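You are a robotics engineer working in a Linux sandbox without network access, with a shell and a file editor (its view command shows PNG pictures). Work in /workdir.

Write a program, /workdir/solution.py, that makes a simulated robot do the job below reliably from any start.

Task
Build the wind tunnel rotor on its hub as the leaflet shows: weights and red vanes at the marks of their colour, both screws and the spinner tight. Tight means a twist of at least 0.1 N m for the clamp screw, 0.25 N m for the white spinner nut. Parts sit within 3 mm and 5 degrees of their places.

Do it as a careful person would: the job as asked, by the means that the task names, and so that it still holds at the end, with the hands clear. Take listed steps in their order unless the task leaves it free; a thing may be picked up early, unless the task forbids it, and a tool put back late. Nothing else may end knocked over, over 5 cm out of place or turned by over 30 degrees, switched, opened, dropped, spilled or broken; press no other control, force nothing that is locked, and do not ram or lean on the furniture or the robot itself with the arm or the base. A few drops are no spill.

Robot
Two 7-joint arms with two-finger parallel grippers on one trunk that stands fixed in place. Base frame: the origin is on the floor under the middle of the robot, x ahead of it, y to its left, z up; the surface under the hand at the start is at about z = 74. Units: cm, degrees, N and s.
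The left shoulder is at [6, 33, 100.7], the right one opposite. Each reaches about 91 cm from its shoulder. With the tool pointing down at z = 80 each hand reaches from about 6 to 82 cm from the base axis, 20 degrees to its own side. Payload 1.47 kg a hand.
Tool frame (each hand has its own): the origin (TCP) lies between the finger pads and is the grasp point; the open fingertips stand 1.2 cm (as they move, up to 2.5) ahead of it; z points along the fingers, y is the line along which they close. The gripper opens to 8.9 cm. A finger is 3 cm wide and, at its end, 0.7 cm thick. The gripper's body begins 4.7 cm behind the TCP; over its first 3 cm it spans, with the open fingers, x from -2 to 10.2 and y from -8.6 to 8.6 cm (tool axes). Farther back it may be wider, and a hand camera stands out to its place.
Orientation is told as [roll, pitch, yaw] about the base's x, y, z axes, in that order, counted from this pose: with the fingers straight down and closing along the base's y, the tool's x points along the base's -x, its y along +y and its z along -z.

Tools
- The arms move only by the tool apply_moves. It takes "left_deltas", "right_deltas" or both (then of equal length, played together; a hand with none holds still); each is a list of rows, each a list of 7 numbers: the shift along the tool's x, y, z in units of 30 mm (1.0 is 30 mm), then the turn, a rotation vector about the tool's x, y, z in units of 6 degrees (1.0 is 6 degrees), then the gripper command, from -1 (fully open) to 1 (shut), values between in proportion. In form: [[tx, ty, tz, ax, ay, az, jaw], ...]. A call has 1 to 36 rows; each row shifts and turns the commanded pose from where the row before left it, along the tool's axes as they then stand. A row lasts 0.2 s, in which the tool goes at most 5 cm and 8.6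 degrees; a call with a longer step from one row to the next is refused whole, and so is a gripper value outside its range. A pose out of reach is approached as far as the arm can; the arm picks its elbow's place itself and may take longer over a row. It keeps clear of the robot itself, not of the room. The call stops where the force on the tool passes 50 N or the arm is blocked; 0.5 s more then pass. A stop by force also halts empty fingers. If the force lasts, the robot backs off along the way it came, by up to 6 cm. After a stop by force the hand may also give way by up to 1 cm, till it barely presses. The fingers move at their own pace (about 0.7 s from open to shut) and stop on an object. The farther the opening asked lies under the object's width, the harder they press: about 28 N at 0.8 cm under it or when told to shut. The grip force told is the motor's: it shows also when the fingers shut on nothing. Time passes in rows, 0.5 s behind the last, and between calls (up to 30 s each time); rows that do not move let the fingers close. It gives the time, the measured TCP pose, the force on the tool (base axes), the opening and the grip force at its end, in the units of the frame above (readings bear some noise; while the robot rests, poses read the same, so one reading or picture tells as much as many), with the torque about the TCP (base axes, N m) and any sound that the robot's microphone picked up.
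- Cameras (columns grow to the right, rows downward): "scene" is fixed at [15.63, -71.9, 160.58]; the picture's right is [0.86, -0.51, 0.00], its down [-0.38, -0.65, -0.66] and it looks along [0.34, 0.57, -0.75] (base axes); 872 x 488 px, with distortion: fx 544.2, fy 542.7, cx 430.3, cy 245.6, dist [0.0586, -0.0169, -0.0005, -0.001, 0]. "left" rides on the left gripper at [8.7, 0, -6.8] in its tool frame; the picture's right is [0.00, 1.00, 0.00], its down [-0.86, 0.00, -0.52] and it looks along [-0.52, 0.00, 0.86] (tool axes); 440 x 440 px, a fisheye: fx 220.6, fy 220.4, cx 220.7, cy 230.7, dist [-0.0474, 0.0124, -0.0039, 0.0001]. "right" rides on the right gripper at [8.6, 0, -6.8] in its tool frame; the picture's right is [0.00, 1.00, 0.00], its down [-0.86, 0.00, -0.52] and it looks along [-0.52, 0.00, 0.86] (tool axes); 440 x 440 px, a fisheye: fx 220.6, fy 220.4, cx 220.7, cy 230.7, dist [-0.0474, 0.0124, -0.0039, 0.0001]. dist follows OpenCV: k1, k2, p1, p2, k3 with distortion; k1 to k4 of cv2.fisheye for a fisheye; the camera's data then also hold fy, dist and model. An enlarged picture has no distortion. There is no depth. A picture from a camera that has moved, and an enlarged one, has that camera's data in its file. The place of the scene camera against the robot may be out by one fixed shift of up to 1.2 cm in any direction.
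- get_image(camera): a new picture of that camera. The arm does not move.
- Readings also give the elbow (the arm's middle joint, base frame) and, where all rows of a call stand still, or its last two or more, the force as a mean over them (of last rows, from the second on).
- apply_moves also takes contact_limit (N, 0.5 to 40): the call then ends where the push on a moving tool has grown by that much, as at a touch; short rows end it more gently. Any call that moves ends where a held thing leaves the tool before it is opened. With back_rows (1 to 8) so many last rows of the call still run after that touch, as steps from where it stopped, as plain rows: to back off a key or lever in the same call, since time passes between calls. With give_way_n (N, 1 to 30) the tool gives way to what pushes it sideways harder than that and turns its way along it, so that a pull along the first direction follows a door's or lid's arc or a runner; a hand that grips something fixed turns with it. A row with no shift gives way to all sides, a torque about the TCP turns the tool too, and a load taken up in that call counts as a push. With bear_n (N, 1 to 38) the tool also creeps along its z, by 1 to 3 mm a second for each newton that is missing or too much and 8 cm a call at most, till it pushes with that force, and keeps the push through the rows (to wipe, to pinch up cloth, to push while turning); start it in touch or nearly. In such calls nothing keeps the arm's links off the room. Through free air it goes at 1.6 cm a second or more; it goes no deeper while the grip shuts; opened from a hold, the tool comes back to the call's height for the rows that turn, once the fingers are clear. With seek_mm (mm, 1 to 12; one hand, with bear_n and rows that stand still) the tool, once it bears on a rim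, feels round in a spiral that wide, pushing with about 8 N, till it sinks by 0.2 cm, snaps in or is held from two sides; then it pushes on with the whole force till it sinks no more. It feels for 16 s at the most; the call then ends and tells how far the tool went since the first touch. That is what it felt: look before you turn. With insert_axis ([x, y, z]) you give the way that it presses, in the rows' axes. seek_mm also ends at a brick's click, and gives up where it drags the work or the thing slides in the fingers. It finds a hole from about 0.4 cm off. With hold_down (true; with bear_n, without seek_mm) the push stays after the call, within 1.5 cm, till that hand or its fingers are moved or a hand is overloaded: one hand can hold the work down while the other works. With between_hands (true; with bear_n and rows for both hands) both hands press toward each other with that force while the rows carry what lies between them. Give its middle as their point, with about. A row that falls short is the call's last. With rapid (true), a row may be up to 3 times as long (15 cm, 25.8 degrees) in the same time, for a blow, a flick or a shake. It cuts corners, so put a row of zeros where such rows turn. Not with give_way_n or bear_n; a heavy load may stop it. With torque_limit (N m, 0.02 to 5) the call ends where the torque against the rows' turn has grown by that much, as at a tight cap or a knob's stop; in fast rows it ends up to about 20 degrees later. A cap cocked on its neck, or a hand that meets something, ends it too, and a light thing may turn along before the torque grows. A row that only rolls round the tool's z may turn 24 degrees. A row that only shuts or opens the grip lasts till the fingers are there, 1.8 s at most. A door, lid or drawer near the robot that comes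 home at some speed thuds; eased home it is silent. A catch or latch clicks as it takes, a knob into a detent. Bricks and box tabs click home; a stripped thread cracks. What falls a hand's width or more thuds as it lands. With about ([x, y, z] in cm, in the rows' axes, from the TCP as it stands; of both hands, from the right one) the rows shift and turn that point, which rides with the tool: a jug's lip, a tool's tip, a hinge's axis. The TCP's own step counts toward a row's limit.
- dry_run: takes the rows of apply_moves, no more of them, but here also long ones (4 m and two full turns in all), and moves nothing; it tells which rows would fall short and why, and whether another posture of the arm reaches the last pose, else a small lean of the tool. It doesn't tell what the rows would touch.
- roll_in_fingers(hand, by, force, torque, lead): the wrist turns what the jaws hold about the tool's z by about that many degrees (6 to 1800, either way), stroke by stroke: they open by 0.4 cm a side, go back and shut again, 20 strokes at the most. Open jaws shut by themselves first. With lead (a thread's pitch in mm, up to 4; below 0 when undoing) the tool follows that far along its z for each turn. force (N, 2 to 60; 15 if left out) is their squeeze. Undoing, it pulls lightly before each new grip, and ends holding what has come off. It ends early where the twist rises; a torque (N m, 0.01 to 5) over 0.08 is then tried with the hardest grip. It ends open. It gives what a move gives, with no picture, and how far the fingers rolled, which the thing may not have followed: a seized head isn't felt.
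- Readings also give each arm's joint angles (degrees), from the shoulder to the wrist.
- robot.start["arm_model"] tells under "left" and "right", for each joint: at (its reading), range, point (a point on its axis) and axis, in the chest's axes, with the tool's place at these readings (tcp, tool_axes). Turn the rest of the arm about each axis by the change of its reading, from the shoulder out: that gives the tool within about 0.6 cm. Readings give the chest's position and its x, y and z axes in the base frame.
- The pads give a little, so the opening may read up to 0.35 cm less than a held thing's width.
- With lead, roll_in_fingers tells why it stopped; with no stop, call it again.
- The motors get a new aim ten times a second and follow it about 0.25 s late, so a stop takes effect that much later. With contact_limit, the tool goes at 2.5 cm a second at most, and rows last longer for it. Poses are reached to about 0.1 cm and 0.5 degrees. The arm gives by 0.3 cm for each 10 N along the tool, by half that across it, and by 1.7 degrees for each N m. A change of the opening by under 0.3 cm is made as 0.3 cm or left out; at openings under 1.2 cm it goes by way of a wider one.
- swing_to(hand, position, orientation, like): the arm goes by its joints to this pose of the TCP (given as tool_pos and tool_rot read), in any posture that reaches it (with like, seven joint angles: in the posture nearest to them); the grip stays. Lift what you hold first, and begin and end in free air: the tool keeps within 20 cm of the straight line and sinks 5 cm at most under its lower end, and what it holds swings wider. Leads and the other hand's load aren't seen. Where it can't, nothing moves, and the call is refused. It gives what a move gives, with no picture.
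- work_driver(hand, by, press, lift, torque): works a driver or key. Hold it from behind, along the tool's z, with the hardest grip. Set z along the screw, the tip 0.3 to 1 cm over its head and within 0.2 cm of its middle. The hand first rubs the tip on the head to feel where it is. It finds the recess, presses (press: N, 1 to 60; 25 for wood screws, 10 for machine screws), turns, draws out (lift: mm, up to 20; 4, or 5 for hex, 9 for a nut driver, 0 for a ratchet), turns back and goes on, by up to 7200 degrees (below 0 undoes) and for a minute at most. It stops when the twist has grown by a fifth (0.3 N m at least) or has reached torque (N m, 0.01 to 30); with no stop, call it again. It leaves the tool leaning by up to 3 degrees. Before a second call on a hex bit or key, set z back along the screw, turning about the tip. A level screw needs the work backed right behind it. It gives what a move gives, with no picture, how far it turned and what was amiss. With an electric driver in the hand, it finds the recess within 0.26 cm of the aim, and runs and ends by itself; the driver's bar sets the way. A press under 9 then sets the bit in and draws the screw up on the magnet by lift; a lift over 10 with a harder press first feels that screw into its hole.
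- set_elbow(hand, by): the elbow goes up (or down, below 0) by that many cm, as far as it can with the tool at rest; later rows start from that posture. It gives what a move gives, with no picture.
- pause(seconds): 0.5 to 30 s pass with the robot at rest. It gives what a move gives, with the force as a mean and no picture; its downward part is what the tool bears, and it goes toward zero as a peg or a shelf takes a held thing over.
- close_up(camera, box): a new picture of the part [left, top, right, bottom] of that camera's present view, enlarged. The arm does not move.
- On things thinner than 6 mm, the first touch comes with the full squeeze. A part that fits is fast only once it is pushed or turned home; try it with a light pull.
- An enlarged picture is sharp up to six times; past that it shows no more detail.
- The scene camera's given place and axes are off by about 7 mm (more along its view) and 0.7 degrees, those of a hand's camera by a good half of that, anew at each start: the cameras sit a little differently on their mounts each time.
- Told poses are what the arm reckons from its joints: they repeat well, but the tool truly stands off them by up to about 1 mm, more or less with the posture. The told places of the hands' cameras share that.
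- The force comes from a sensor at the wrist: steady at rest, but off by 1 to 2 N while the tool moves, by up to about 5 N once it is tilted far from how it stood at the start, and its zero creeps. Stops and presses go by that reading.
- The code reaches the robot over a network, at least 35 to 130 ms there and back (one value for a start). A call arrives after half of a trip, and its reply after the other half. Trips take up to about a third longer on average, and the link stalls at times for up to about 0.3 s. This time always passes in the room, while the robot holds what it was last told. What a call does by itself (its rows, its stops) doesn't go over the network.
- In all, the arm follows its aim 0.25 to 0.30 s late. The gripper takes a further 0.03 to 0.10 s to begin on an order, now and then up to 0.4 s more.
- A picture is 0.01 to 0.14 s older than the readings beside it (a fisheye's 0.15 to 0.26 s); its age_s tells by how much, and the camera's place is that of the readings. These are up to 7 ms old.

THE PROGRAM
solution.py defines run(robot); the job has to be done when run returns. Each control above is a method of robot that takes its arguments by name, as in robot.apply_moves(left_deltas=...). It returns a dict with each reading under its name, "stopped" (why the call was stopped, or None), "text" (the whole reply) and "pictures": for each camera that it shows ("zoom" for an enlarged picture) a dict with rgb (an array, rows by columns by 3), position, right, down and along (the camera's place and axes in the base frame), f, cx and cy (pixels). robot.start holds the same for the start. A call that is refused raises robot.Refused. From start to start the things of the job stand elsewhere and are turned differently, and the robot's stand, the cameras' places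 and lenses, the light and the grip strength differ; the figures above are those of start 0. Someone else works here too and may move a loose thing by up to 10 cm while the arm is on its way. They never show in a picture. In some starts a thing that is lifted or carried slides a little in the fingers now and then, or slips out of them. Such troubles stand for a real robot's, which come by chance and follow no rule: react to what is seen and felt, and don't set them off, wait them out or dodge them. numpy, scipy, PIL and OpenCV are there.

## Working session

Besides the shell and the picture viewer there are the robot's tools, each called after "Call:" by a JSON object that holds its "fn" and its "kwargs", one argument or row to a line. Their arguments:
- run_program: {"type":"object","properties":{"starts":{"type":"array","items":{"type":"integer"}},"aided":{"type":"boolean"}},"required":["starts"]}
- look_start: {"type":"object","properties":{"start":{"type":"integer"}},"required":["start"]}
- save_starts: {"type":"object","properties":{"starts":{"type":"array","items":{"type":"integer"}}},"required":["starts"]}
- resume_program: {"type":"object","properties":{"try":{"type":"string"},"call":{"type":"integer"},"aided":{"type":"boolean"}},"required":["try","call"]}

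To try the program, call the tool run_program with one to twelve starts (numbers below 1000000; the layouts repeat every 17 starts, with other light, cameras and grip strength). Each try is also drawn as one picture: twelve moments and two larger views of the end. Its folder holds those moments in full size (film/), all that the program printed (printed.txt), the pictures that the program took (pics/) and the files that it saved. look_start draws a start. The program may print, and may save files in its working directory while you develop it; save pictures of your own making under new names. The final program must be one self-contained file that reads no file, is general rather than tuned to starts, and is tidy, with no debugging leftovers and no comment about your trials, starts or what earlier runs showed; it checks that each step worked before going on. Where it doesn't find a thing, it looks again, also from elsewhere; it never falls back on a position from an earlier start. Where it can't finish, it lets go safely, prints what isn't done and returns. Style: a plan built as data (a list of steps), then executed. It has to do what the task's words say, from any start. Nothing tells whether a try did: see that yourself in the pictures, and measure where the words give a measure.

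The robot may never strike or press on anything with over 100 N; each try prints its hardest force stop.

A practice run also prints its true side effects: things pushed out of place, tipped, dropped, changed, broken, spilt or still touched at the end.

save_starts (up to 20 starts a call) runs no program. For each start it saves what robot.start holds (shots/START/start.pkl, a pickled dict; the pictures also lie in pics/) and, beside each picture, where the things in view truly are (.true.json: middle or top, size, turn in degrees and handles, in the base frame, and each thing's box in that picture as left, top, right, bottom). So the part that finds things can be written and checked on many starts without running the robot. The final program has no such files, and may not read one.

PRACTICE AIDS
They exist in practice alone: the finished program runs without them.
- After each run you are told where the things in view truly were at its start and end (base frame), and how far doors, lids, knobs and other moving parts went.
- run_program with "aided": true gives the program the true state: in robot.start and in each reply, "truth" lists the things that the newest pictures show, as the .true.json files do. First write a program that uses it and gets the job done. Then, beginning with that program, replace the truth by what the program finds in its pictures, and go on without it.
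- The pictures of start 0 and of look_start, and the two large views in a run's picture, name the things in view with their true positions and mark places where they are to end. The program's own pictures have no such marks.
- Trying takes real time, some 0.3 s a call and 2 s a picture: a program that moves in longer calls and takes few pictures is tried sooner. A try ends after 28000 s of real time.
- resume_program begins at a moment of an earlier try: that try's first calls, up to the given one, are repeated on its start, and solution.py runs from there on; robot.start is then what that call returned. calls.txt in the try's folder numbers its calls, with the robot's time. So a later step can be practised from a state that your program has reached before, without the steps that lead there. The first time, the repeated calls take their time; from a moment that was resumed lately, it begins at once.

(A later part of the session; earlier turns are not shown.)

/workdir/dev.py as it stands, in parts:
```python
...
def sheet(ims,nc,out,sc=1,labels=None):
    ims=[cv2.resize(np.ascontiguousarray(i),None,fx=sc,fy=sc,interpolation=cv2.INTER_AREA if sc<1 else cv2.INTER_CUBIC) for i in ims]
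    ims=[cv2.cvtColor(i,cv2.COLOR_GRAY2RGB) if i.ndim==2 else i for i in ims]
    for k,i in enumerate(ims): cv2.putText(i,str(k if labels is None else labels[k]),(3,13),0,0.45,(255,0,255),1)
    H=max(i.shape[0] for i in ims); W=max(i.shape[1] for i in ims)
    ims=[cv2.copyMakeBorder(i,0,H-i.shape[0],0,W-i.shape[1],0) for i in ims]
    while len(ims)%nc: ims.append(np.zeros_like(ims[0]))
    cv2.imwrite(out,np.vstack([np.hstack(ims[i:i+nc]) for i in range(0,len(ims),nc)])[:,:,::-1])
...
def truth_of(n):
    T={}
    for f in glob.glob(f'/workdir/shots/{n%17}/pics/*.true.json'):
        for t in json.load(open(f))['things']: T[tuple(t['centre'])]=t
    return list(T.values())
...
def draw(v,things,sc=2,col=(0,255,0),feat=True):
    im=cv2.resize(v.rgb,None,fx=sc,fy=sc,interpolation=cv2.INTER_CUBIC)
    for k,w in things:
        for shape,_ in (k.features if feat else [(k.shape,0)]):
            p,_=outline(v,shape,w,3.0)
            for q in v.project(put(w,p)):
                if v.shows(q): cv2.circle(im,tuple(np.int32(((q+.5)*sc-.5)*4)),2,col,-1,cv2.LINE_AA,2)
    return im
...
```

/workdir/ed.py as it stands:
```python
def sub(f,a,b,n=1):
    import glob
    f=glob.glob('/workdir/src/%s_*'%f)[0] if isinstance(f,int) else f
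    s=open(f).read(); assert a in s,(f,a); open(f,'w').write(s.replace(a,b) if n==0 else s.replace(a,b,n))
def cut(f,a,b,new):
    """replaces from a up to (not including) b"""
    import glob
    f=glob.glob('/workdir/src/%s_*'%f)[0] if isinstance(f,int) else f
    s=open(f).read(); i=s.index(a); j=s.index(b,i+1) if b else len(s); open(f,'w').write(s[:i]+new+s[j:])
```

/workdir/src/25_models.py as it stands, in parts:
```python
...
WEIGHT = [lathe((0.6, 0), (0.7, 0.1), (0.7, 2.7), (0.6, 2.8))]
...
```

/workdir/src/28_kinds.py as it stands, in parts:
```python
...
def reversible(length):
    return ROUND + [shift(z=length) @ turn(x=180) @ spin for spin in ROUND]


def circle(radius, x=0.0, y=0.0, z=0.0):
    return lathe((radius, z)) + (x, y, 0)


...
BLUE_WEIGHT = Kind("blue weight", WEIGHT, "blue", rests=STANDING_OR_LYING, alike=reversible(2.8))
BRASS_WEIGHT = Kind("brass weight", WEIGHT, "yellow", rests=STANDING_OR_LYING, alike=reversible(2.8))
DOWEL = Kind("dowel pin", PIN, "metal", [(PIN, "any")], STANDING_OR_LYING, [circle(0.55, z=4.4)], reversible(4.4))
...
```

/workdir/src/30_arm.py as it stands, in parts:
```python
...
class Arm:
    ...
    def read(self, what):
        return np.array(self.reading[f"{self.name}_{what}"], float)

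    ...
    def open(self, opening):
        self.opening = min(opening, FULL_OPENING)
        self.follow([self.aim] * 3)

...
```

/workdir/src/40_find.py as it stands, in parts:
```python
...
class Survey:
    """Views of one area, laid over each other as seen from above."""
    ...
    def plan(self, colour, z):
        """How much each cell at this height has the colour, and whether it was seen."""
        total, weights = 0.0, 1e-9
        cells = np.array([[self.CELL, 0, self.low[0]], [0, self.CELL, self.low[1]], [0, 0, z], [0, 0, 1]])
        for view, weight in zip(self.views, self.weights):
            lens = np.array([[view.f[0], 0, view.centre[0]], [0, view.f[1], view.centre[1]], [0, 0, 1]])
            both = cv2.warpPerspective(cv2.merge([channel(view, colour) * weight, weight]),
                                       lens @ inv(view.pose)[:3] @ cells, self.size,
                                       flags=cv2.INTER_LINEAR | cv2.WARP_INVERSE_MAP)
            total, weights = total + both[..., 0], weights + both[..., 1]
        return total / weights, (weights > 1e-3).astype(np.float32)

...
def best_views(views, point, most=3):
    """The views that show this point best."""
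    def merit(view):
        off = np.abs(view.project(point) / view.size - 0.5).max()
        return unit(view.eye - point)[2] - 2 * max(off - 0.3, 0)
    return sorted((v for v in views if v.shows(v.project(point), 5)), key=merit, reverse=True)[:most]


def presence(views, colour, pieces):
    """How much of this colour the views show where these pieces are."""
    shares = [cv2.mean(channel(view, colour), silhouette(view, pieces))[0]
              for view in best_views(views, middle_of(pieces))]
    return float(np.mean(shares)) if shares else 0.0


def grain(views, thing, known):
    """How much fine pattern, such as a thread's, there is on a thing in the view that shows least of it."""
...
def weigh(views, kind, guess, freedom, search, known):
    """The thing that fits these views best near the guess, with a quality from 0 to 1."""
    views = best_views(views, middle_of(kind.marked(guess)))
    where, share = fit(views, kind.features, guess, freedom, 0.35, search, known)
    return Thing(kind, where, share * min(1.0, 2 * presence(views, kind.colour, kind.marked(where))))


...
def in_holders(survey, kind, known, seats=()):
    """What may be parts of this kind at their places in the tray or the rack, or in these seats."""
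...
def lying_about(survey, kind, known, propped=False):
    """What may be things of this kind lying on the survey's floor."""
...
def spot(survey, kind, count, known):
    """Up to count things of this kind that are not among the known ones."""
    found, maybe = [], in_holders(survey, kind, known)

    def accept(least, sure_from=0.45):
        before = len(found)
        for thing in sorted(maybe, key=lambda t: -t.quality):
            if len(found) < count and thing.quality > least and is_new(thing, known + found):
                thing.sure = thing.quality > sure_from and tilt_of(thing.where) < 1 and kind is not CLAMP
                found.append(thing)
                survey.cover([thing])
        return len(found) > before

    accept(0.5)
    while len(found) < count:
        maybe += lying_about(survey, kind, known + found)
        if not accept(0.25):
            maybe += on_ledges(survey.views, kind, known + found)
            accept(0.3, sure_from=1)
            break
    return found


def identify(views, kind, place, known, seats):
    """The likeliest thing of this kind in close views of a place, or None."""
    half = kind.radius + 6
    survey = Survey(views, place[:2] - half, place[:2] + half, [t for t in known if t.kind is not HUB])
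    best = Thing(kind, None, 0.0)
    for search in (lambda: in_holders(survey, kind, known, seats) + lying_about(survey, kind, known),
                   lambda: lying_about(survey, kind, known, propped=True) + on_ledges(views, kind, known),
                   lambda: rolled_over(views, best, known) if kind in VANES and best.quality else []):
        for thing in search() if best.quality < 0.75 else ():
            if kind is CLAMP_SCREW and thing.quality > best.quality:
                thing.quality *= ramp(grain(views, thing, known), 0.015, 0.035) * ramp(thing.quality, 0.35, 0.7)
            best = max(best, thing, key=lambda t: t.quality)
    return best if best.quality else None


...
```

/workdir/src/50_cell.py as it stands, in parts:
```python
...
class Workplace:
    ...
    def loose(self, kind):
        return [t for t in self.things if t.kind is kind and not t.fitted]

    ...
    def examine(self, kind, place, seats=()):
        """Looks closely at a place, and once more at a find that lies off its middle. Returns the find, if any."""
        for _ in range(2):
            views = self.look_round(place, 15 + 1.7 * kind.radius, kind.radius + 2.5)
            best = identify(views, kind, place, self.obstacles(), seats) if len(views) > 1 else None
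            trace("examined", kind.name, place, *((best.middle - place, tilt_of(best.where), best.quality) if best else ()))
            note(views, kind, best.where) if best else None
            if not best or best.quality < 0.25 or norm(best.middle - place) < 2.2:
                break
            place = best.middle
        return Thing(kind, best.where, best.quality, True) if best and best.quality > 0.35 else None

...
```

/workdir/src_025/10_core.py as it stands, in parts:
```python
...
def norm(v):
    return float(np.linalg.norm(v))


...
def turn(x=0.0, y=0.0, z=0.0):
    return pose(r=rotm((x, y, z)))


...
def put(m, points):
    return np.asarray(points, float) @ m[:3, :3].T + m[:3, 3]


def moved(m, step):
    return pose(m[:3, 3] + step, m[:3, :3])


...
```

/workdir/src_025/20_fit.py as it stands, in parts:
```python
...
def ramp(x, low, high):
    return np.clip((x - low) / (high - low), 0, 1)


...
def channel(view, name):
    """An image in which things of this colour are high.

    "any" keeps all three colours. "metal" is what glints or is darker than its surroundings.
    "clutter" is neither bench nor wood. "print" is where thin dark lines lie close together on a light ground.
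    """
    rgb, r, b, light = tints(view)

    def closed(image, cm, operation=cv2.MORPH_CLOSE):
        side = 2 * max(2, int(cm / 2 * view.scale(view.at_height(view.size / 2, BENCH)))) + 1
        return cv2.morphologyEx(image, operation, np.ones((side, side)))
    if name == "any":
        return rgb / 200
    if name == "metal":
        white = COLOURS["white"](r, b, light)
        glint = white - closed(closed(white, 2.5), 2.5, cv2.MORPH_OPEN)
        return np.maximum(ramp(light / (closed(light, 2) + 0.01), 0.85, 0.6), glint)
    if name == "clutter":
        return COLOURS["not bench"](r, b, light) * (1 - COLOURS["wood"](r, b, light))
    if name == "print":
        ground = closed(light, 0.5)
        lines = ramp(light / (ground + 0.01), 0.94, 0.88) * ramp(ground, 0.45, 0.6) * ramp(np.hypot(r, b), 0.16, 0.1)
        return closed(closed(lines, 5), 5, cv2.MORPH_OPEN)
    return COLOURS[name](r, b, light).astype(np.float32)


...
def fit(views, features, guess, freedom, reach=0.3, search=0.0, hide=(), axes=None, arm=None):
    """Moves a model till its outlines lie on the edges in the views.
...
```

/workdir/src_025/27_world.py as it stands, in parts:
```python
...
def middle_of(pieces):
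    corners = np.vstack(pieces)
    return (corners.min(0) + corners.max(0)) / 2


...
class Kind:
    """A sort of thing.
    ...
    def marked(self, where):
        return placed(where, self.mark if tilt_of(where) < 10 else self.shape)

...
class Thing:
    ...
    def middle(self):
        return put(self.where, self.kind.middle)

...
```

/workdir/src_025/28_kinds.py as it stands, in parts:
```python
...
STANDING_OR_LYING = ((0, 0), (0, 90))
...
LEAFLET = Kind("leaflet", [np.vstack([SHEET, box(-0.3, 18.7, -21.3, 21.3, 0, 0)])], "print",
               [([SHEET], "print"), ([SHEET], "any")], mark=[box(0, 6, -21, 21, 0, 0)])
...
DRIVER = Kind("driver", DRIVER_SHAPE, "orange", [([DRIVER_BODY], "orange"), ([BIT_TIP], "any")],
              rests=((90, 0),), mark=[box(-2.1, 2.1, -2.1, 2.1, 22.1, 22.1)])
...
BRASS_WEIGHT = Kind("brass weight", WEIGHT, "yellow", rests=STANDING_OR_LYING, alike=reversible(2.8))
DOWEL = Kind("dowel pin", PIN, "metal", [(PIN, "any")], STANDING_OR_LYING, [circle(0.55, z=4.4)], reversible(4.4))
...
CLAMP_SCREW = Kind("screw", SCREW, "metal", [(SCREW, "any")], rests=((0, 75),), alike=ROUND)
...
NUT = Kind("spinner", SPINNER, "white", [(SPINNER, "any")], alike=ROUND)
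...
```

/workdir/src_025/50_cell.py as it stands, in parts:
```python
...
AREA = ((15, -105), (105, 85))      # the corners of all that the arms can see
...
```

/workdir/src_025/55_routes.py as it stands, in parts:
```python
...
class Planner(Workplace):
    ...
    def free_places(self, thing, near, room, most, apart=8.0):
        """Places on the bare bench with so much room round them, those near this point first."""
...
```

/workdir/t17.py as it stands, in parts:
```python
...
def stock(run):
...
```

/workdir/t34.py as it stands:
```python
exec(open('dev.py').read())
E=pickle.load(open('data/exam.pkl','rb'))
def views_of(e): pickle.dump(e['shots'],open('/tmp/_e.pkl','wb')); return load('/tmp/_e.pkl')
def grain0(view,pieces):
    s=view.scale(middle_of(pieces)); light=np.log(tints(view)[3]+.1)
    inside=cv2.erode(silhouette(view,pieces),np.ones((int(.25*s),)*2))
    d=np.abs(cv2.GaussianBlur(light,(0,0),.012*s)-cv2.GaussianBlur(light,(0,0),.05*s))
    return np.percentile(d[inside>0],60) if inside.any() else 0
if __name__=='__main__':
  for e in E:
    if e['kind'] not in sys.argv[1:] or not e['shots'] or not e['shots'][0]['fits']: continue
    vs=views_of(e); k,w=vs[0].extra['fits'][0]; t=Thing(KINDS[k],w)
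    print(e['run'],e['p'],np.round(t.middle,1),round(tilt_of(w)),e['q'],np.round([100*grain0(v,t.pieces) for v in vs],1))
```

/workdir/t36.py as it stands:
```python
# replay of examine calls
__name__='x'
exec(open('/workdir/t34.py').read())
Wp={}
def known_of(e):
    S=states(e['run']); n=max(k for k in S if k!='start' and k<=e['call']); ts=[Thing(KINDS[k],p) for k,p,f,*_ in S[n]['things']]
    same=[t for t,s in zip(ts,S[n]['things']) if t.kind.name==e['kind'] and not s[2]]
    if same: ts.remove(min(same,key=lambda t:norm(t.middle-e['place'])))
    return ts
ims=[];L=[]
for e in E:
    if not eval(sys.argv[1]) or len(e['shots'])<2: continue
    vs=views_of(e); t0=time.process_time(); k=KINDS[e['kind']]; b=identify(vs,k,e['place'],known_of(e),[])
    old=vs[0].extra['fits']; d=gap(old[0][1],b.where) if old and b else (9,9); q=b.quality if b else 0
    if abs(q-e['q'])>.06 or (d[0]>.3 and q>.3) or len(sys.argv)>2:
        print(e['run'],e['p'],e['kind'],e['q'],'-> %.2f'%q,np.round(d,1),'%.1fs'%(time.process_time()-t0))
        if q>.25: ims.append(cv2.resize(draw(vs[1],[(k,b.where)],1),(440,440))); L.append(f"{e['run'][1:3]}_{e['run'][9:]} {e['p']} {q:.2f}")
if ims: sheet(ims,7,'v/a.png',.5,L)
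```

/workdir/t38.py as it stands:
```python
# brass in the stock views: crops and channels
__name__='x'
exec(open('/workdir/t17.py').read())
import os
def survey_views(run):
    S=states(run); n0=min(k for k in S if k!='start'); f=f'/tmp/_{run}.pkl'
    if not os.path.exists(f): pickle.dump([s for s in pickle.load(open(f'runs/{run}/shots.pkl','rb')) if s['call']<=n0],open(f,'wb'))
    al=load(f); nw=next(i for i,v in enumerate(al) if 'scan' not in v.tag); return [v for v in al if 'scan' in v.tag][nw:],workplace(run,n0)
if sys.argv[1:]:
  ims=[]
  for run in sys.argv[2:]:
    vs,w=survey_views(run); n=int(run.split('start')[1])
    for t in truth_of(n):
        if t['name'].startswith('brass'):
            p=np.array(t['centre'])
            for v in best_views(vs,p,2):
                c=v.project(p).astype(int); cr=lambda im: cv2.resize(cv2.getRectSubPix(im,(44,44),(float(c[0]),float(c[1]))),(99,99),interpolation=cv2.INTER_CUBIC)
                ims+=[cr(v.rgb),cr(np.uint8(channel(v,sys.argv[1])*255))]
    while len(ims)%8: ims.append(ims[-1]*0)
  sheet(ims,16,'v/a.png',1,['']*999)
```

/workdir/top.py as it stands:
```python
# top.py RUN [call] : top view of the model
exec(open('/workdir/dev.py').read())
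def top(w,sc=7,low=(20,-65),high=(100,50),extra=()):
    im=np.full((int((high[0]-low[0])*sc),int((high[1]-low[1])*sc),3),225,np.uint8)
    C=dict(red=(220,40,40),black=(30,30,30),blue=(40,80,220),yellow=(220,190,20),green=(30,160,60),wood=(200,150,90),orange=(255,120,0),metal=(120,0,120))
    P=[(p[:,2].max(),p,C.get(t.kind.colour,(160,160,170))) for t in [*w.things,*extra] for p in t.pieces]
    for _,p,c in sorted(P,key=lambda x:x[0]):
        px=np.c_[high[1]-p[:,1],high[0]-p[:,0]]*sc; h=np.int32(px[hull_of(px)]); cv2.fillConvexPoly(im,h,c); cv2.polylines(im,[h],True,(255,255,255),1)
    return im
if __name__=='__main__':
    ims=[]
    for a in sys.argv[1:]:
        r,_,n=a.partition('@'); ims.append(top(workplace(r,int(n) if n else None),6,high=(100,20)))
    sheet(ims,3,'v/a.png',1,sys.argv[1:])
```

View /workdir/v/a.png

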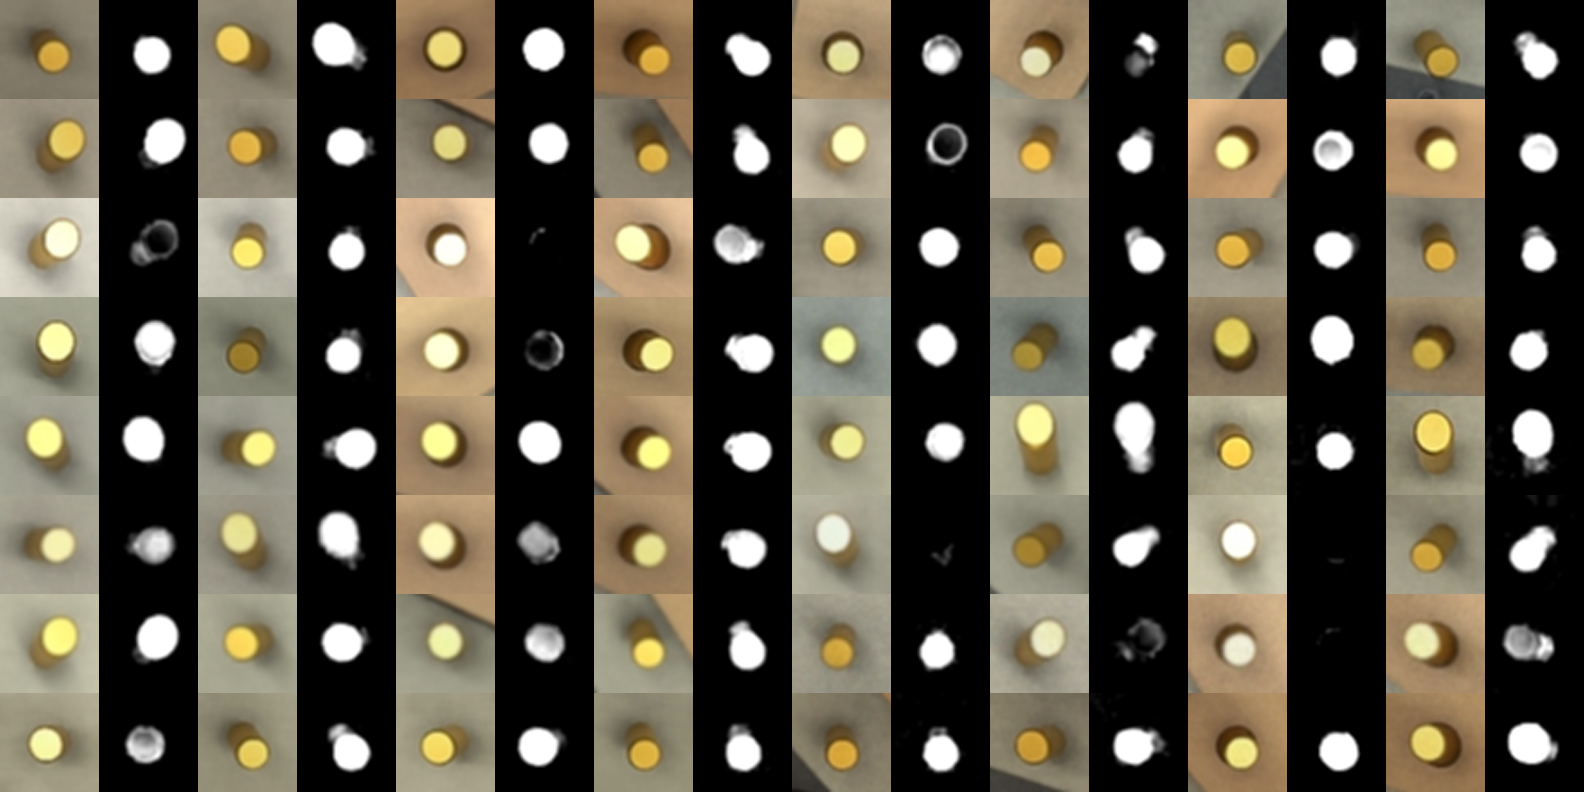

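```bash
cd /workdir; python3 - <<'E'
from ed import *
sub(20,'''    if name == "clutter":''','''    if name == "glare":
        bright = ramp(light / (closed(closed(light, 2.5), 2.5, cv2.MORPH_OPEN) + 0.01), 1.05, 1.12)
        return closed(bright * ramp(b + 1.7 * np.abs(r), -0.2, -0.12), 0.3, cv2.MORPH_DILATE)
    if name == "clutter":''')
sub(20,'''    "any" keeps all three colours. "metal" is what glints or is darker than its surroundings.
''','''    "any" keeps all three colours. "metal" is what glints or is darker than its surroundings.
    "glare" is where a small spot is so bright that it has lost its yellow.
''')
sub(40,'''            both = cv2.warpPerspective(''','''            weight = weight * (1 - 0.99 * channel(view, "glare")) if colour == "yellow" else weight
            both = cv2.warpPerspective(''')
sub(40,'''    views = best_views(views, middle_of(kind.marked(guess)))
''','''    mark = kind.marked(guess)
    clear = [view for view in best_views(views, middle_of(mark), 4)
             if kind is not BRASS_WEIGHT or presence([view], "glare", mark) < 0.5]
    views = best_views(clear or views, middle_of(mark))
''')
sub(28,'''Kind("brass weight", WEIGHT, "yellow", rests=STANDING_OR_LYING, alike=reversible(2.8))''','''Kind("brass weight", WEIGHT, "yellow", None, STANDING_OR_LYING, [circle(0.7, z=2.7)], reversible(2.8))''')
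E
(python3 t17.py 025_start{17,18,19,22,23,24} 024_start{2,6} > /tmp/o1.txt &  python3 t17.py 025_start{25,26,27,29,30,31} 024_start{7,11} > /tmp/o2.txt; wait); cat /tmp/o1.txt /tmp/o2.txt
```

```text
025_start17 26 sta65!(69,-47 e1.4) dri100!(69,-47 e1.4) lea38 cla94 rac73 tra60 yel90 gre95 red93 red80 bla90 bla87 bla85 bla83 bla82 bla92 spi81 blu82 blu71 bra83 bra53 dow65 dow71 scr65 scr65 cpu29 MB 255
025_start18 26 sta67!(84,-52 e2.1) dri100!(84,-52 e2.1) lea47 cla100 rac71 tra69 yel99 gre99 red80 red93 bla82 bla79 bla73 bla91 bla90 bla79 spi84 blu95 blu65 bra57 bra70 dow68 dow67!(80,53 e53.6) scr82 scr69 cpu29 MB 287
025_start19 26 sta61 dri100 lea41 cla86 rac74 tra59 yel80 gre100 red87 red87 bla77 bla77 bla74 bla73 bla89 bla78 spi78 blu80 blu51 bra85 bra64 dow65 dow83 scr64 scr77 cpu23 MB 289
025_start22 26 sta67 dri100 lea36 cla100 rac74 tra64 yel82 gre100 red86 red92 bla78 bla78 bla72 bla71 bla87 bla69 spi86 blu82 blu78 bra78 bra73 dow76 dow69 scr70 scr83 cpu30 MB 291
025_start23 26 sta74!(59,-53 e3.5) dri100!(59,-53 e3.5) lea32!(98,-11 e7.1) cla83 rac73 tra80 yel91 gre100 red79 red72 bla80 bla79 bla79 bla95 bla89 bla89 spi76 blu90 blu50 bra88 bra73 dow77 dow79 scr70 scr83 cpu24 MB 295
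025_start24 26 sta68!(59,-47 e5.5) dri100!(59,-47 e5.5) lea39 cla98 rac74 tra72 yel74 gre85 red88 red92 bla89 bla86 bla84 bla93 bla85 bla66 spi81 blu87 blu56 bra75 bra73 dow75 dow64 scr72 scr81 cpu30 MB 299
024_start2 25 sta60 dri100 cla91 rac71 tra58 yel86 gre91 red82 red82 bla73 bla69 bla68 bla63 bla91 bla77 spi72 blu68 blu54 bra64 bra64 dow60 dow74 scr59 scr73 cpu27 MB 299
024_start6 26 sta65!(59,-53 e3.5) dri100!(59,-53 e3.5) lea25!(98,-11 e6.9) cla88 rac65 tra75 yel96 gre97 red81 red76 bla82 bla80 bla77 bla95 bla91 bla86 spi87 blu71 blu61 bra82 bra58 dow58 dow65 scr74 scr90 cpu23 MB 299
025_start25 26 sta58!(49,-72 e56.0) dri100!(49,-72 e56.0) lea42 cla81 rac61 tra64 yel84 gre96 red94 red92 bla74 bla73 bla73 bla70 bla69 bla47 spi87 blu64 blu52 bra100 bra63 dow80 dow75 scr70 scr88 cpu29 MB 251
025_start26 26 sta69 dri100 lea40 cla98 rac63 tra76 yel99 gre100 red86 red78 bla85 bla78 bla77 bla76 bla93 bla90 spi77 blu94 blu93 bra97 bra70 dow67 dow69 scr80 scr70 cpu22 MB 283
025_start27 26 sta72 dri100 lea38 cla83 rac77 tra61 yel87 gre100 red89 red89 bla91 bla90 bla90 bla85 bla91 bla86 spi80 blu75 blu57 bra89 bra53 dow82 dow59 scr62 scr61 cpu22 MB 293
025_start29 26 sta57!(48,-72 e56.4) dri100!(48,-72 e56.4) lea48 cla99 rac65 tra67 yel77 gre97 red85 red83 bla79 bla77 bla77 bla72 bla93 bla92 spi87!(32,-77 e99.0) blu64 blu54 bra82 bra55 dow80 dow69 scr60 scr56 cpu23 MB 301
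025_start30 26 sta55!(71,-47 e4.2) dri100!(71,-47 e4.2) lea52 cla98 rac73 tra63 yel82 gre83 red78 red94 bla82 bla79 bla78 bla77 bla94 bla92 spi67 blu65 blu53 bra88 bra52 dow71!(42,21 e12.8) dow86 scr70!(44,13 e9.3) scr61!(43,17 e5.9) cpu29 MB 301
025_start31 26 sta67 dri100 lea48!(86,-25 e1.0) cla91 rac69 tra65 yel75 gre95 red87 red83 bla84 bla84 bla80 bla93 bla89 bla87 spi80 blu64 blu64 bra81 bra63 dow80 dow58 scr60 scr88 cpu23 MB 301
024_start7 26 sta71!(59,-47 e5.6) dri100!(59,-47 e5.6) lea39 cla98 rac73 tra66 yel80 gre91 red82 red92 bla80 bla74 bla72 bla93 bla93 bla62 spi72 blu69 blu56 bra85 bra70 dow75 dow74 scr75 scr90 cpu34 MB 301
024_start11 26 sta56!(44,-48 e2.4) dri100!(44,-48 e2.4) lea27!(86,-0 e7.4) cla84 rac53 tra63 yel76 gre100 red87 red73 bla83 bla80 bla78 bla69 bla52 bla81 spi84 blu73 blu78 bra94 bra63 dow74 dow68 scr62 scr60 cpu29 MB 301
```

```bash
cd /workdir; python3 - <<'E'
from ed import *
sub(40,"        if not accept(0.25):","        if not accept(0.12 if kind is LEAFLET else 0.25):")
E
python3 t36.py "e['kind'] in ('dowel pin','brass weight','spinner','yellow ring') and e['q']>.1" all | cut -c1-80;  python3 - <<'E'
__name__='x'
exec(open('/workdir/t17.py').read())
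known,Sv=stock('025_start18')
print([(t['name'],t['centre']) for t in truth_of(1) if 'pin' in t['name']])
kn=[t for t in known if t.kind not in (DOWEL,CLAMP_SCREW)]
print([(t.middle.round(1),round(t.quality,2)) for t in in_holders(Sv,DOWEL,kn)+lying_about(Sv,DOWEL,known)])
E
```

```text
021_start1 121 dowel pin 0.25 -> 0.33 [ 5.4 74.7] 0.8s
021_start1 127 dowel pin 0.24 -> 0.38 [ 5.3 75. ] 1.1s
021_start1 156 dowel pin 0.26 -> 0.33 [  3.1 121.3] 1.5s
021_start1 162 dowel pin 0.25 -> 0.37 [ 5.6 75.6] 1.5s
021_start10 129 yellow ring 0.82 -> 0.76 [0.  1.8] 0.3s
021_start10 143 spinner 0.87 -> 0.87 [0.  0.3] 0.4s
021_start10 147 spinner 0.9 -> 0.89 [0. 0.] 0.3s
021_start10 151 spinner 0.9 -> 0.90 [0. 1.] 0.3s
021_start12 164 yellow ring 0.72 -> 0.73 [0.  0.2] 0.6s
021_start8 49 brass weight 0.65 -> 0.79 [0.  3.2] 0.3s
024_start11 60 brass weight 0.73 -> 0.74 [0.  0.1] 0.7s
024_start11 156 spinner 0.8 -> 0.80 [0.  1.2] 0.3s
024_start14 84 dowel pin 0.44 -> 0.75 [0.  1.9] 1.2s
024_start5 52 brass weight 0.65 -> 0.66 [0.  5.3] 0.6s
024_start6 49 brass weight 0.78 -> 0.70 [0. 0.] 0.5s
024_start6 89 brass weight 0.96 -> 0.95 [0. 0.] 0.2s
024_start6 99 dowel pin 0.94 -> 0.94 [0.  0.3] 0.2s
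024_start6 104 dowel pin 0.36 -> 0.31 [0.2 2.4] 0.9s
024_start6 108 dowel pin 0.77 -> 0.76 [0.  1.7] 0.2s
024_start7 60 brass weight 0.73 -> 0.74 [0.  0.3] 0.3s
024_start8 49 brass weight 0.82 -> 0.70 [0. 0.] 0.5s
024_start8 145 yellow ring 0.86 -> 0.87 [0.  0.1] 0.2s
025_start23 64 brass weight 0.5 -> 0.78 [ 0.  10.3] 0.2s
025_start25 145 yellow ring 0.71 -> 0.70 [0.  0.2] 0.2s
025_start27 139 spinner 0.83 -> 0.84 [0. 9.] 0.3s
025_start31 85 brass weight 0.71 -> 0.70 [0.  1.8] 0.7s
025_start31 91 brass weight 0.48 -> 0.63 [0.1 0.6] 0.5s
[('steel dowel pin', [37.4, 20.1, 76.8]), ('steel dowel pin', [38.5, 16.0, 76.8])]
[(array([37.4, 20.1, 76.8]), 0.68), (array([38.4, 16.1, 76.8]), 0.5), (array([38.5, 16.1, 76.2]), 0.0), (array([82.4, 37.5, 76.2]), 0.25), (array([82.1, 39. , 76.2]), 0.29), (array([82.6, 38.6, 74.6]), 0.26), (array([81.3, 44.8, 74.6]), 0.45), (array([ 73.8, -33.9,  74.6]), 0.0)]
```

```bash
cd /workdir; python3 - <<'E'
import sys; sys.argv=['x','False']
exec(open('/workdir/t36.py').read())
ims=[]
for e in [e for e in E if e['run']=='021_start1' and 'pin' in e['kind']][1:3]:
    vs=views_of(e); kn=known_of(e); k,w=vs[0].extra['fits'][0]
    print([ (round(fit([v],DOWEL.features,w,np.zeros(6),.35,0,kn)[1],2), round(presence([v],'metal',DOWEL.marked(w)),2)) for v in vs])
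    ims+=[draw(v,[(DOWEL,w)],1) for v in vs]+[np.uint8(255*channel(v,'metal')) for v in vs]
sheet(ims,6,'v/a.png',.55)
E
```

```text
[(0.15, 0.0), (1.0, 0.99), (0.17, 0.0)]
[(0.22, 0.01), (1.0, 0.99), (0.19, 0.0)]
```

View /workdir/v/a.png

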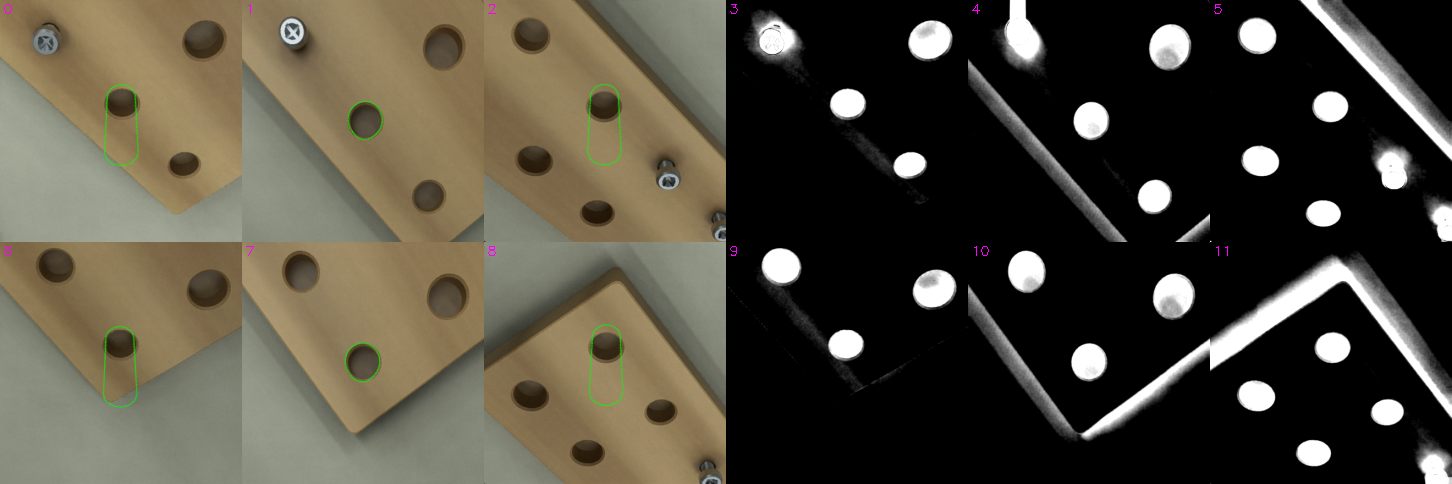

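```bash
cd /workdir; cat > t39.py <<'E'
import sys; runs=sys.argv[1:]; sys.argv=['x']
exec(open('/workdir/t38.py').read())
for run in runs:
    vs,w=survey_views(run); n=int(run.split('start')[1]); Sv=Survey(vs,*AREA); out=[]
    T=[(t['name'],np.array(t['centre'])) for t in truth_of(n)]+[('screw',t.middle) for t in w.things if t.kind is CLAMP_SCREW]
    for k in (DOWEL,CLAMP_SCREW):
        kn=[t for t in w.things if t.kind is not k]
        for t in in_holders(Sv,k,kn):
            real=any(norm((c-t.middle)[:2])<1 for nm,c in T)
            out.append(f"{k.name[0]}{'+' if real else '-'}{t.quality:.2f}")
    print(run,*out)
E
(python3 t39.py 025_start{17,18,19,22,23,24} 024_start{2,6,3,5} > /tmp/o1.txt &  python3 t39.py 025_start{25,26,27,29,30,31} 024_start{7,11,15,16} > /tmp/o2.txt; wait); cat /tmp/o1.txt /tmp/o2.txt
```

```text
025_start17 d-0.12 d+0.63 s+0.65 s+0.65
025_start18 d+0.68 d+0.42 s+0.69 s+0.82
025_start19 d+0.65 s+0.64 s-0.30
025_start22 d+0.75 d+0.68 s+0.70 s-0.29
025_start23 d-0.11 d+0.84 s+0.71 s-0.27
025_start24 d-0.21 d+0.75 s+0.72 s-0.24
024_start2 d-0.14 d+0.58 s+0.60 s-0.23
024_start6 d-0.20 d+0.60 s+0.72 s-0.25
024_start3 d-0.31 d+0.58 s+0.58 s-0.21
024_start5 d+0.78 d+0.80 s+0.72 s-0.29
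025_start25 d+0.78 d+0.78 s+0.68 s-0.27
025_start26 d+0.68 s+0.71 s+0.80
025_start27 d+0.82 s+0.60 s+0.62
025_start29 d+0.78 d-0.18 s+0.59 s+0.56
025_start30 d-0.12 d+0.71 s+0.62 s+0.68
025_start31 d-0.21 d+0.81 s+0.61 s-0.25
024_start7 d-0.21 d+0.74 s+0.75 s-0.32
024_start11 d-0.18 d+0.74 s+0.55 s+0.60
024_start15 d+0.75 s+0.74 s+0.70
024_start16 d+0.57 d+0.51 s+0.63 s-0.28
```

```bash
cd /workdir; python3 - <<'E'
from ed import *
sub(40,"    accept(0.5)\n","    accept(0.4)\n")
sub(40,'''            if kind is CLAMP_SCREW and thing.quality > best.quality:
                thing.quality *= ramp(grain(views, thing, known), 0.015, 0.035) * ramp(thing.quality, 0.35, 0.7)
''','''            if kind.colour == "metal":      # any shadow looks a little like it
                thing.quality *= ramp(thing.quality, 0.2, 0.65)
            if kind is CLAMP_SCREW and thing.quality > best.quality:
                thing.quality *= ramp(grain(views, thing, known), 0.015, 0.035)
''')
sub(50,"best.quality < 0.25 or norm","best.quality < 0.15 or norm")
E
cat mock.py | head -70; cat mm.sh
```

```text
# kinematic mock of the whole job: mock.py N[:seed] ...
exec(open('t11.py').read().split("if __name")[0]); exec(open('top.py').read().split("if __name")[0].split('\n',2)[2])
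LOG=[]
import warnings; warnings.simplefilter('ignore')
def trace(*a):
    if a[0] in('STEP','TROUBLE','no clear way','route','HIT'): LOG.append(a)
class Mock:
    class Refused(Exception): pass
    def __init__(s,w): s.w=w; s.R=dict(w.arms[0].reading); s.cmd={a.name:a.pose for a in w.arms}; s.rows=0; s.calls=0; s.high=[]; s.worst=9; s.parks=0
    def set(s,a,p,q):
        s.cmd[a.name]=p; R=s.R=dict(s.R,stopped=None,text='twist torque asked for'); n=a.name
        R[n+'_tool_pos']=p[:3,3]; R[n+'_tool_rot']=Rotation.from_matrix(p[:3,:3]@DOWN).as_euler('xyz',degrees=True); R[n+'_joint angles']=q; return R
    def apply_moves(s,left_deltas=None,right_deltas=None,**o):
        a=s.w.arms[left_deltas is None]; rows=left_deltas or right_deltas; p=s.cmd[a.name]; path=[]; s.calls+=1; s.rows+=len(rows)
        for r in rows:
            assert norm(r[:3])*3<5 and norm(r[3:6])*6<8.6,r
            p=p@pose(np.array(r[:3])*3,rotm(np.array(r[3:6])*6)); path.append(p)
        Q=list(a.chain.track(a.joints,path)); q=Q[-1]; things=s.w.obstacles()+s.w.other(a).bulk
        c=clearance(things,FOREARM.skin,map(a.chain.forearm,Q),5); s.worst=min(s.worst,c)
        if c<0: trace('HIT','forearm',c)
        if any((x<a.chain.limits[:,0]-13).any() or (x>a.chain.limits[:,1]+13).any() for x in Q): trace('HIT','limit',np.max(Q,0).round(),np.min(Q,0).round())
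        if gap(a.chain.forward(q)[0],p)[0]>1: trace('HIT','short',p[:3,3])
        if not o and len(rows)>5:
            c=clearance(things,a.skin,path[1:-2])
            if c<0: trace('HIT','hand',round(c,2),path[0][:3,3].round(),p[:3,3].round())
        if a.load and a.load.kind.radius<2.4: s.high+=[put(x@inv(a.grip.tool),a.load.kind.corners)[:,2].min()-74 for x in path]
        R=s.set(a,p,q); R[a.name+'_gripper_width']=max((1-r[6])/2*FULL_OPENING,a.grip.width if a.load else 0); return R
    def swing_to(s,hand,position,orientation,like): a=s.w.arms[hand=='right']; s.parks+=1; return s.set(a,a.home,np.array(like))
    def work_driver(s,hand,**k): a=s.w.arms[hand=='right']; return s.set(a,moved(a.pose,(a.hub[2,3]+BIT_HOME-a.load.where[2,3])*EZ),a.joints)
    def roll_in_fingers(s,hand,**k): a=s.w.arms[hand=='right']; R=s.set(a,a.pose,a.joints); R[hand+'_gripper_width']=6.2; return R
def close_up(arm,points,border=0):
    v=type('V',(),{})(); v.tool=arm.pose; return v
Arm.close_up=close_up
def fit(views,features,guess,*a,**k): return guess,.9
def sink(arm,h): arm.feel(at_height(arm.aim,h),step=.3); return 0.
Arm.sink=sink
def close_on(s,arm,thing,grip): arm.load,arm.grip=thing,grip; arm.open(0)
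Handler.close_on=close_on
def set_down(s,arm,where):
    goal=where@arm.grip.tool; s.travel(arm,moved(goal,4*EZ)); arm.feel(goal); s.let_go(arm); LOG.append(('aside',))
Handler.set_down=set_down
def examine(s,kind,place,*a):
    if len(s.look_round(place,15+1.7*kind.radius,kind.radius+2.5))<2: trace('HIT','no views',kind.name,place)
def make_sure(s,t,*a): s.things.remove(t); examine(s,t.kind,t.middle); s.things.append(Thing(t.kind,t.where,1,True)); return s.things[-1]
Workplace.make_sure=make_sure
def aim_driver(s,arm,screw,head): s.travel(arm,moved(head,2.5*EZ)@arm.grip.tool); s.check_load(arm); arm.move(moved(head,.7*EZ)@arm.grip.tool)
Job.aim_driver=aim_driver
_cl=Handler.check_load; RNG=np.random.default_rng(0)
Handler.check_load=lambda s,arm,t=False:_cl(s,arm,RNG.random()<.2)
def shuffle(w,rng,amount):
    """moves the big things a little and scatters the loose parts"""
    held={id(t):[p for p in w.things if SLOTS.get(p.kind,(0,))[0] is t.kind and any(gap(t.where@s,p.where)[0]<.6 for s in SLOTS[p.kind][1])] for t in w.things}
    inside=sum(held.values(),[])
    for t in w.things*2:
        for _ in range(0 if t in inside else 30):
            c=pose(t.middle); big=not SPARE_GRIPS.get(t.kind)
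            m=pose(ray(rng.uniform(0,360),rng.uniform(0,amount*(.4 if big else 1))))@c@turn(z=rng.uniform(-1,1)*(8 if big and t.kind is not HUB else 180))@inv(c)
            G=[t]+held[id(t)]; O=[o for o in w.things if o not in G]; p=put(m,t.middle)
            if (big or 29<p[0] and min(norm((p-a.chain.shoulder)[:2]) for a in w.arms)<80) and all(clearance(O,g.kind.skin,[m@g.where],floor=0)>.4 and clearance([Thing(g.kind,m@g.where)],np.vstack([carried(x.where,x.kind.skin) for x in O if x.kind.radius<4]),[np.eye(4)],floor=0)>.4 for g in G):
                for g in G: g.where=m@g.where
                break
def job(n,seed=0):
    w=cell(n); rng=np.random.default_rng(seed*17+n)
    for k,c in STOCK:
        for _ in range(c-len(w.loose(k))): w.things.append(Thing(k,pose(w.free_places(None,(45,20),5,1)[0]-74*EZ)@k.rests[0]))
    if seed: shuffle(w,rng,7)
    for a in w.arms: w.hub=a.hub=w.things[0].where
    for t in w.things: t.sure=tilt_of(t.where)<1 and t.kind not in(CLAMP,DRIVER)
    r=Mock(w)
    for a in w.arms: a.robot=r
#!/bin/bash
# runs the mock on two cores
printf '%s\n' "$@" | OMP_NUM_THREADS=1 OPENBLAS_NUM_THREADS=1 xargs -P2 -n1 python3 mock.py 2>&1 | cut -c1-200 | awk "!s[\$0]++" | head -60
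```

```bash
cd /workdir; sed -i 's/^def sink(arm,h):/def sink(arm,h,gently=0):/' mock.py; python3 - <<'E'
from ed import *
sub('mock.py',"    for a in w.arms: w.hub=a.hub","""    if seed>=100:
        for k in (NUT,DRIVER)[:seed//100]:
            t=w.loose(k)[0]; p=t.middle if k is NUT else w.free_places(t,t.middle[:2],12.5,1)[0]; r=turn(z=rng.uniform(0,360))@k.rests[0]; t.where=moved(r,(p-put(r,k.middle))*(1,1,0))
    for a in w.arms: w.hub=a.hub""")
sub('mock.py',"if seed: shuffle","if 0<seed<100: shuffle")
E
./mm.sh 8 12 1 5 0:100 3:100 4:200 9:200
```

```text
Traceback (most recent call last):
  File "/workdir/mock.py", line 88, in <module>
    for a in sys.argv[1:]: play(a)
                           ~~~~^^^
  File "/workdir/mock.py", line 78, in play
    with contextlib.redirect_stdout(None): execute(r,w,plan)
                                           ~~~~~~~^^^^^^^^^^
  File "/workdir/src/70_job.py", line 246, in execute
    if attempt(robot, step.name, step.action, job, step.kind, step.seat):
       ~~~~~~~^^^^^^^^^^^^^^^^^^^^^^^^^^^^^^^^^^^^^^^^^^^^^^^^^^^^^^^^^^
  File "/workdir/src/70_job.py", line 227, in attempt
    action(*arguments)
    ~~~~~~^^^^^^^^^^^^
  File "/workdir/src/70_job.py", line 91, in fit_part
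    thing, arm = self.next_part(kind, seat), self.arms[1]
                 ~~~~~~~~~~~~~~^^^^^^^^^^^^
  File "/workdir/src/70_job.py", line 41, in next_part
    thing = thing if thing.sure else self.make_sure(thing, seat)
                                     ~~~~~~~~~~~~~~^^^^^^^^^^^^^
  File "/workdir/mock.py", line 44, in make_sure
    def make_sure(s,t,*a): s.things.remove(t); examine(s,t.kind,t.middle); s.things.append(Thing(t.kind,t.where,1,True)); return s.things[-1]
                                               ~~~~~~~^^^^^^^^^^^^^^^^^^^
  File "/workdir/mock.py", line 43, in examine
    if len(s.look_round(place,15+1.7*kind.radius,kind.radius+2.5))<2: trace('HIT','no views',kind.name,place)
           ~~~~~~~~~~~~^^^^^^^^^^^^^^^^^^^^^^^^^^^^^^^^^^^^^^^^^^
  File "/workdir/src/50_cell.py", line 173, in look_round
    views += [view] if all(norm(view.eye - other.eye) > 0.2 * distance for other in views) else []
                       ~~~^^^^^^^^^^^^^^^^^^^^^^^^^^^^^^^^^^^^^^^^^^^^^^^^^^^^^^^^^^^^^^^^
  File "/workdir/src/50_cell.py", line 173, in <genexpr>
AttributeError: 'V' object has no attribute 'eye'
```

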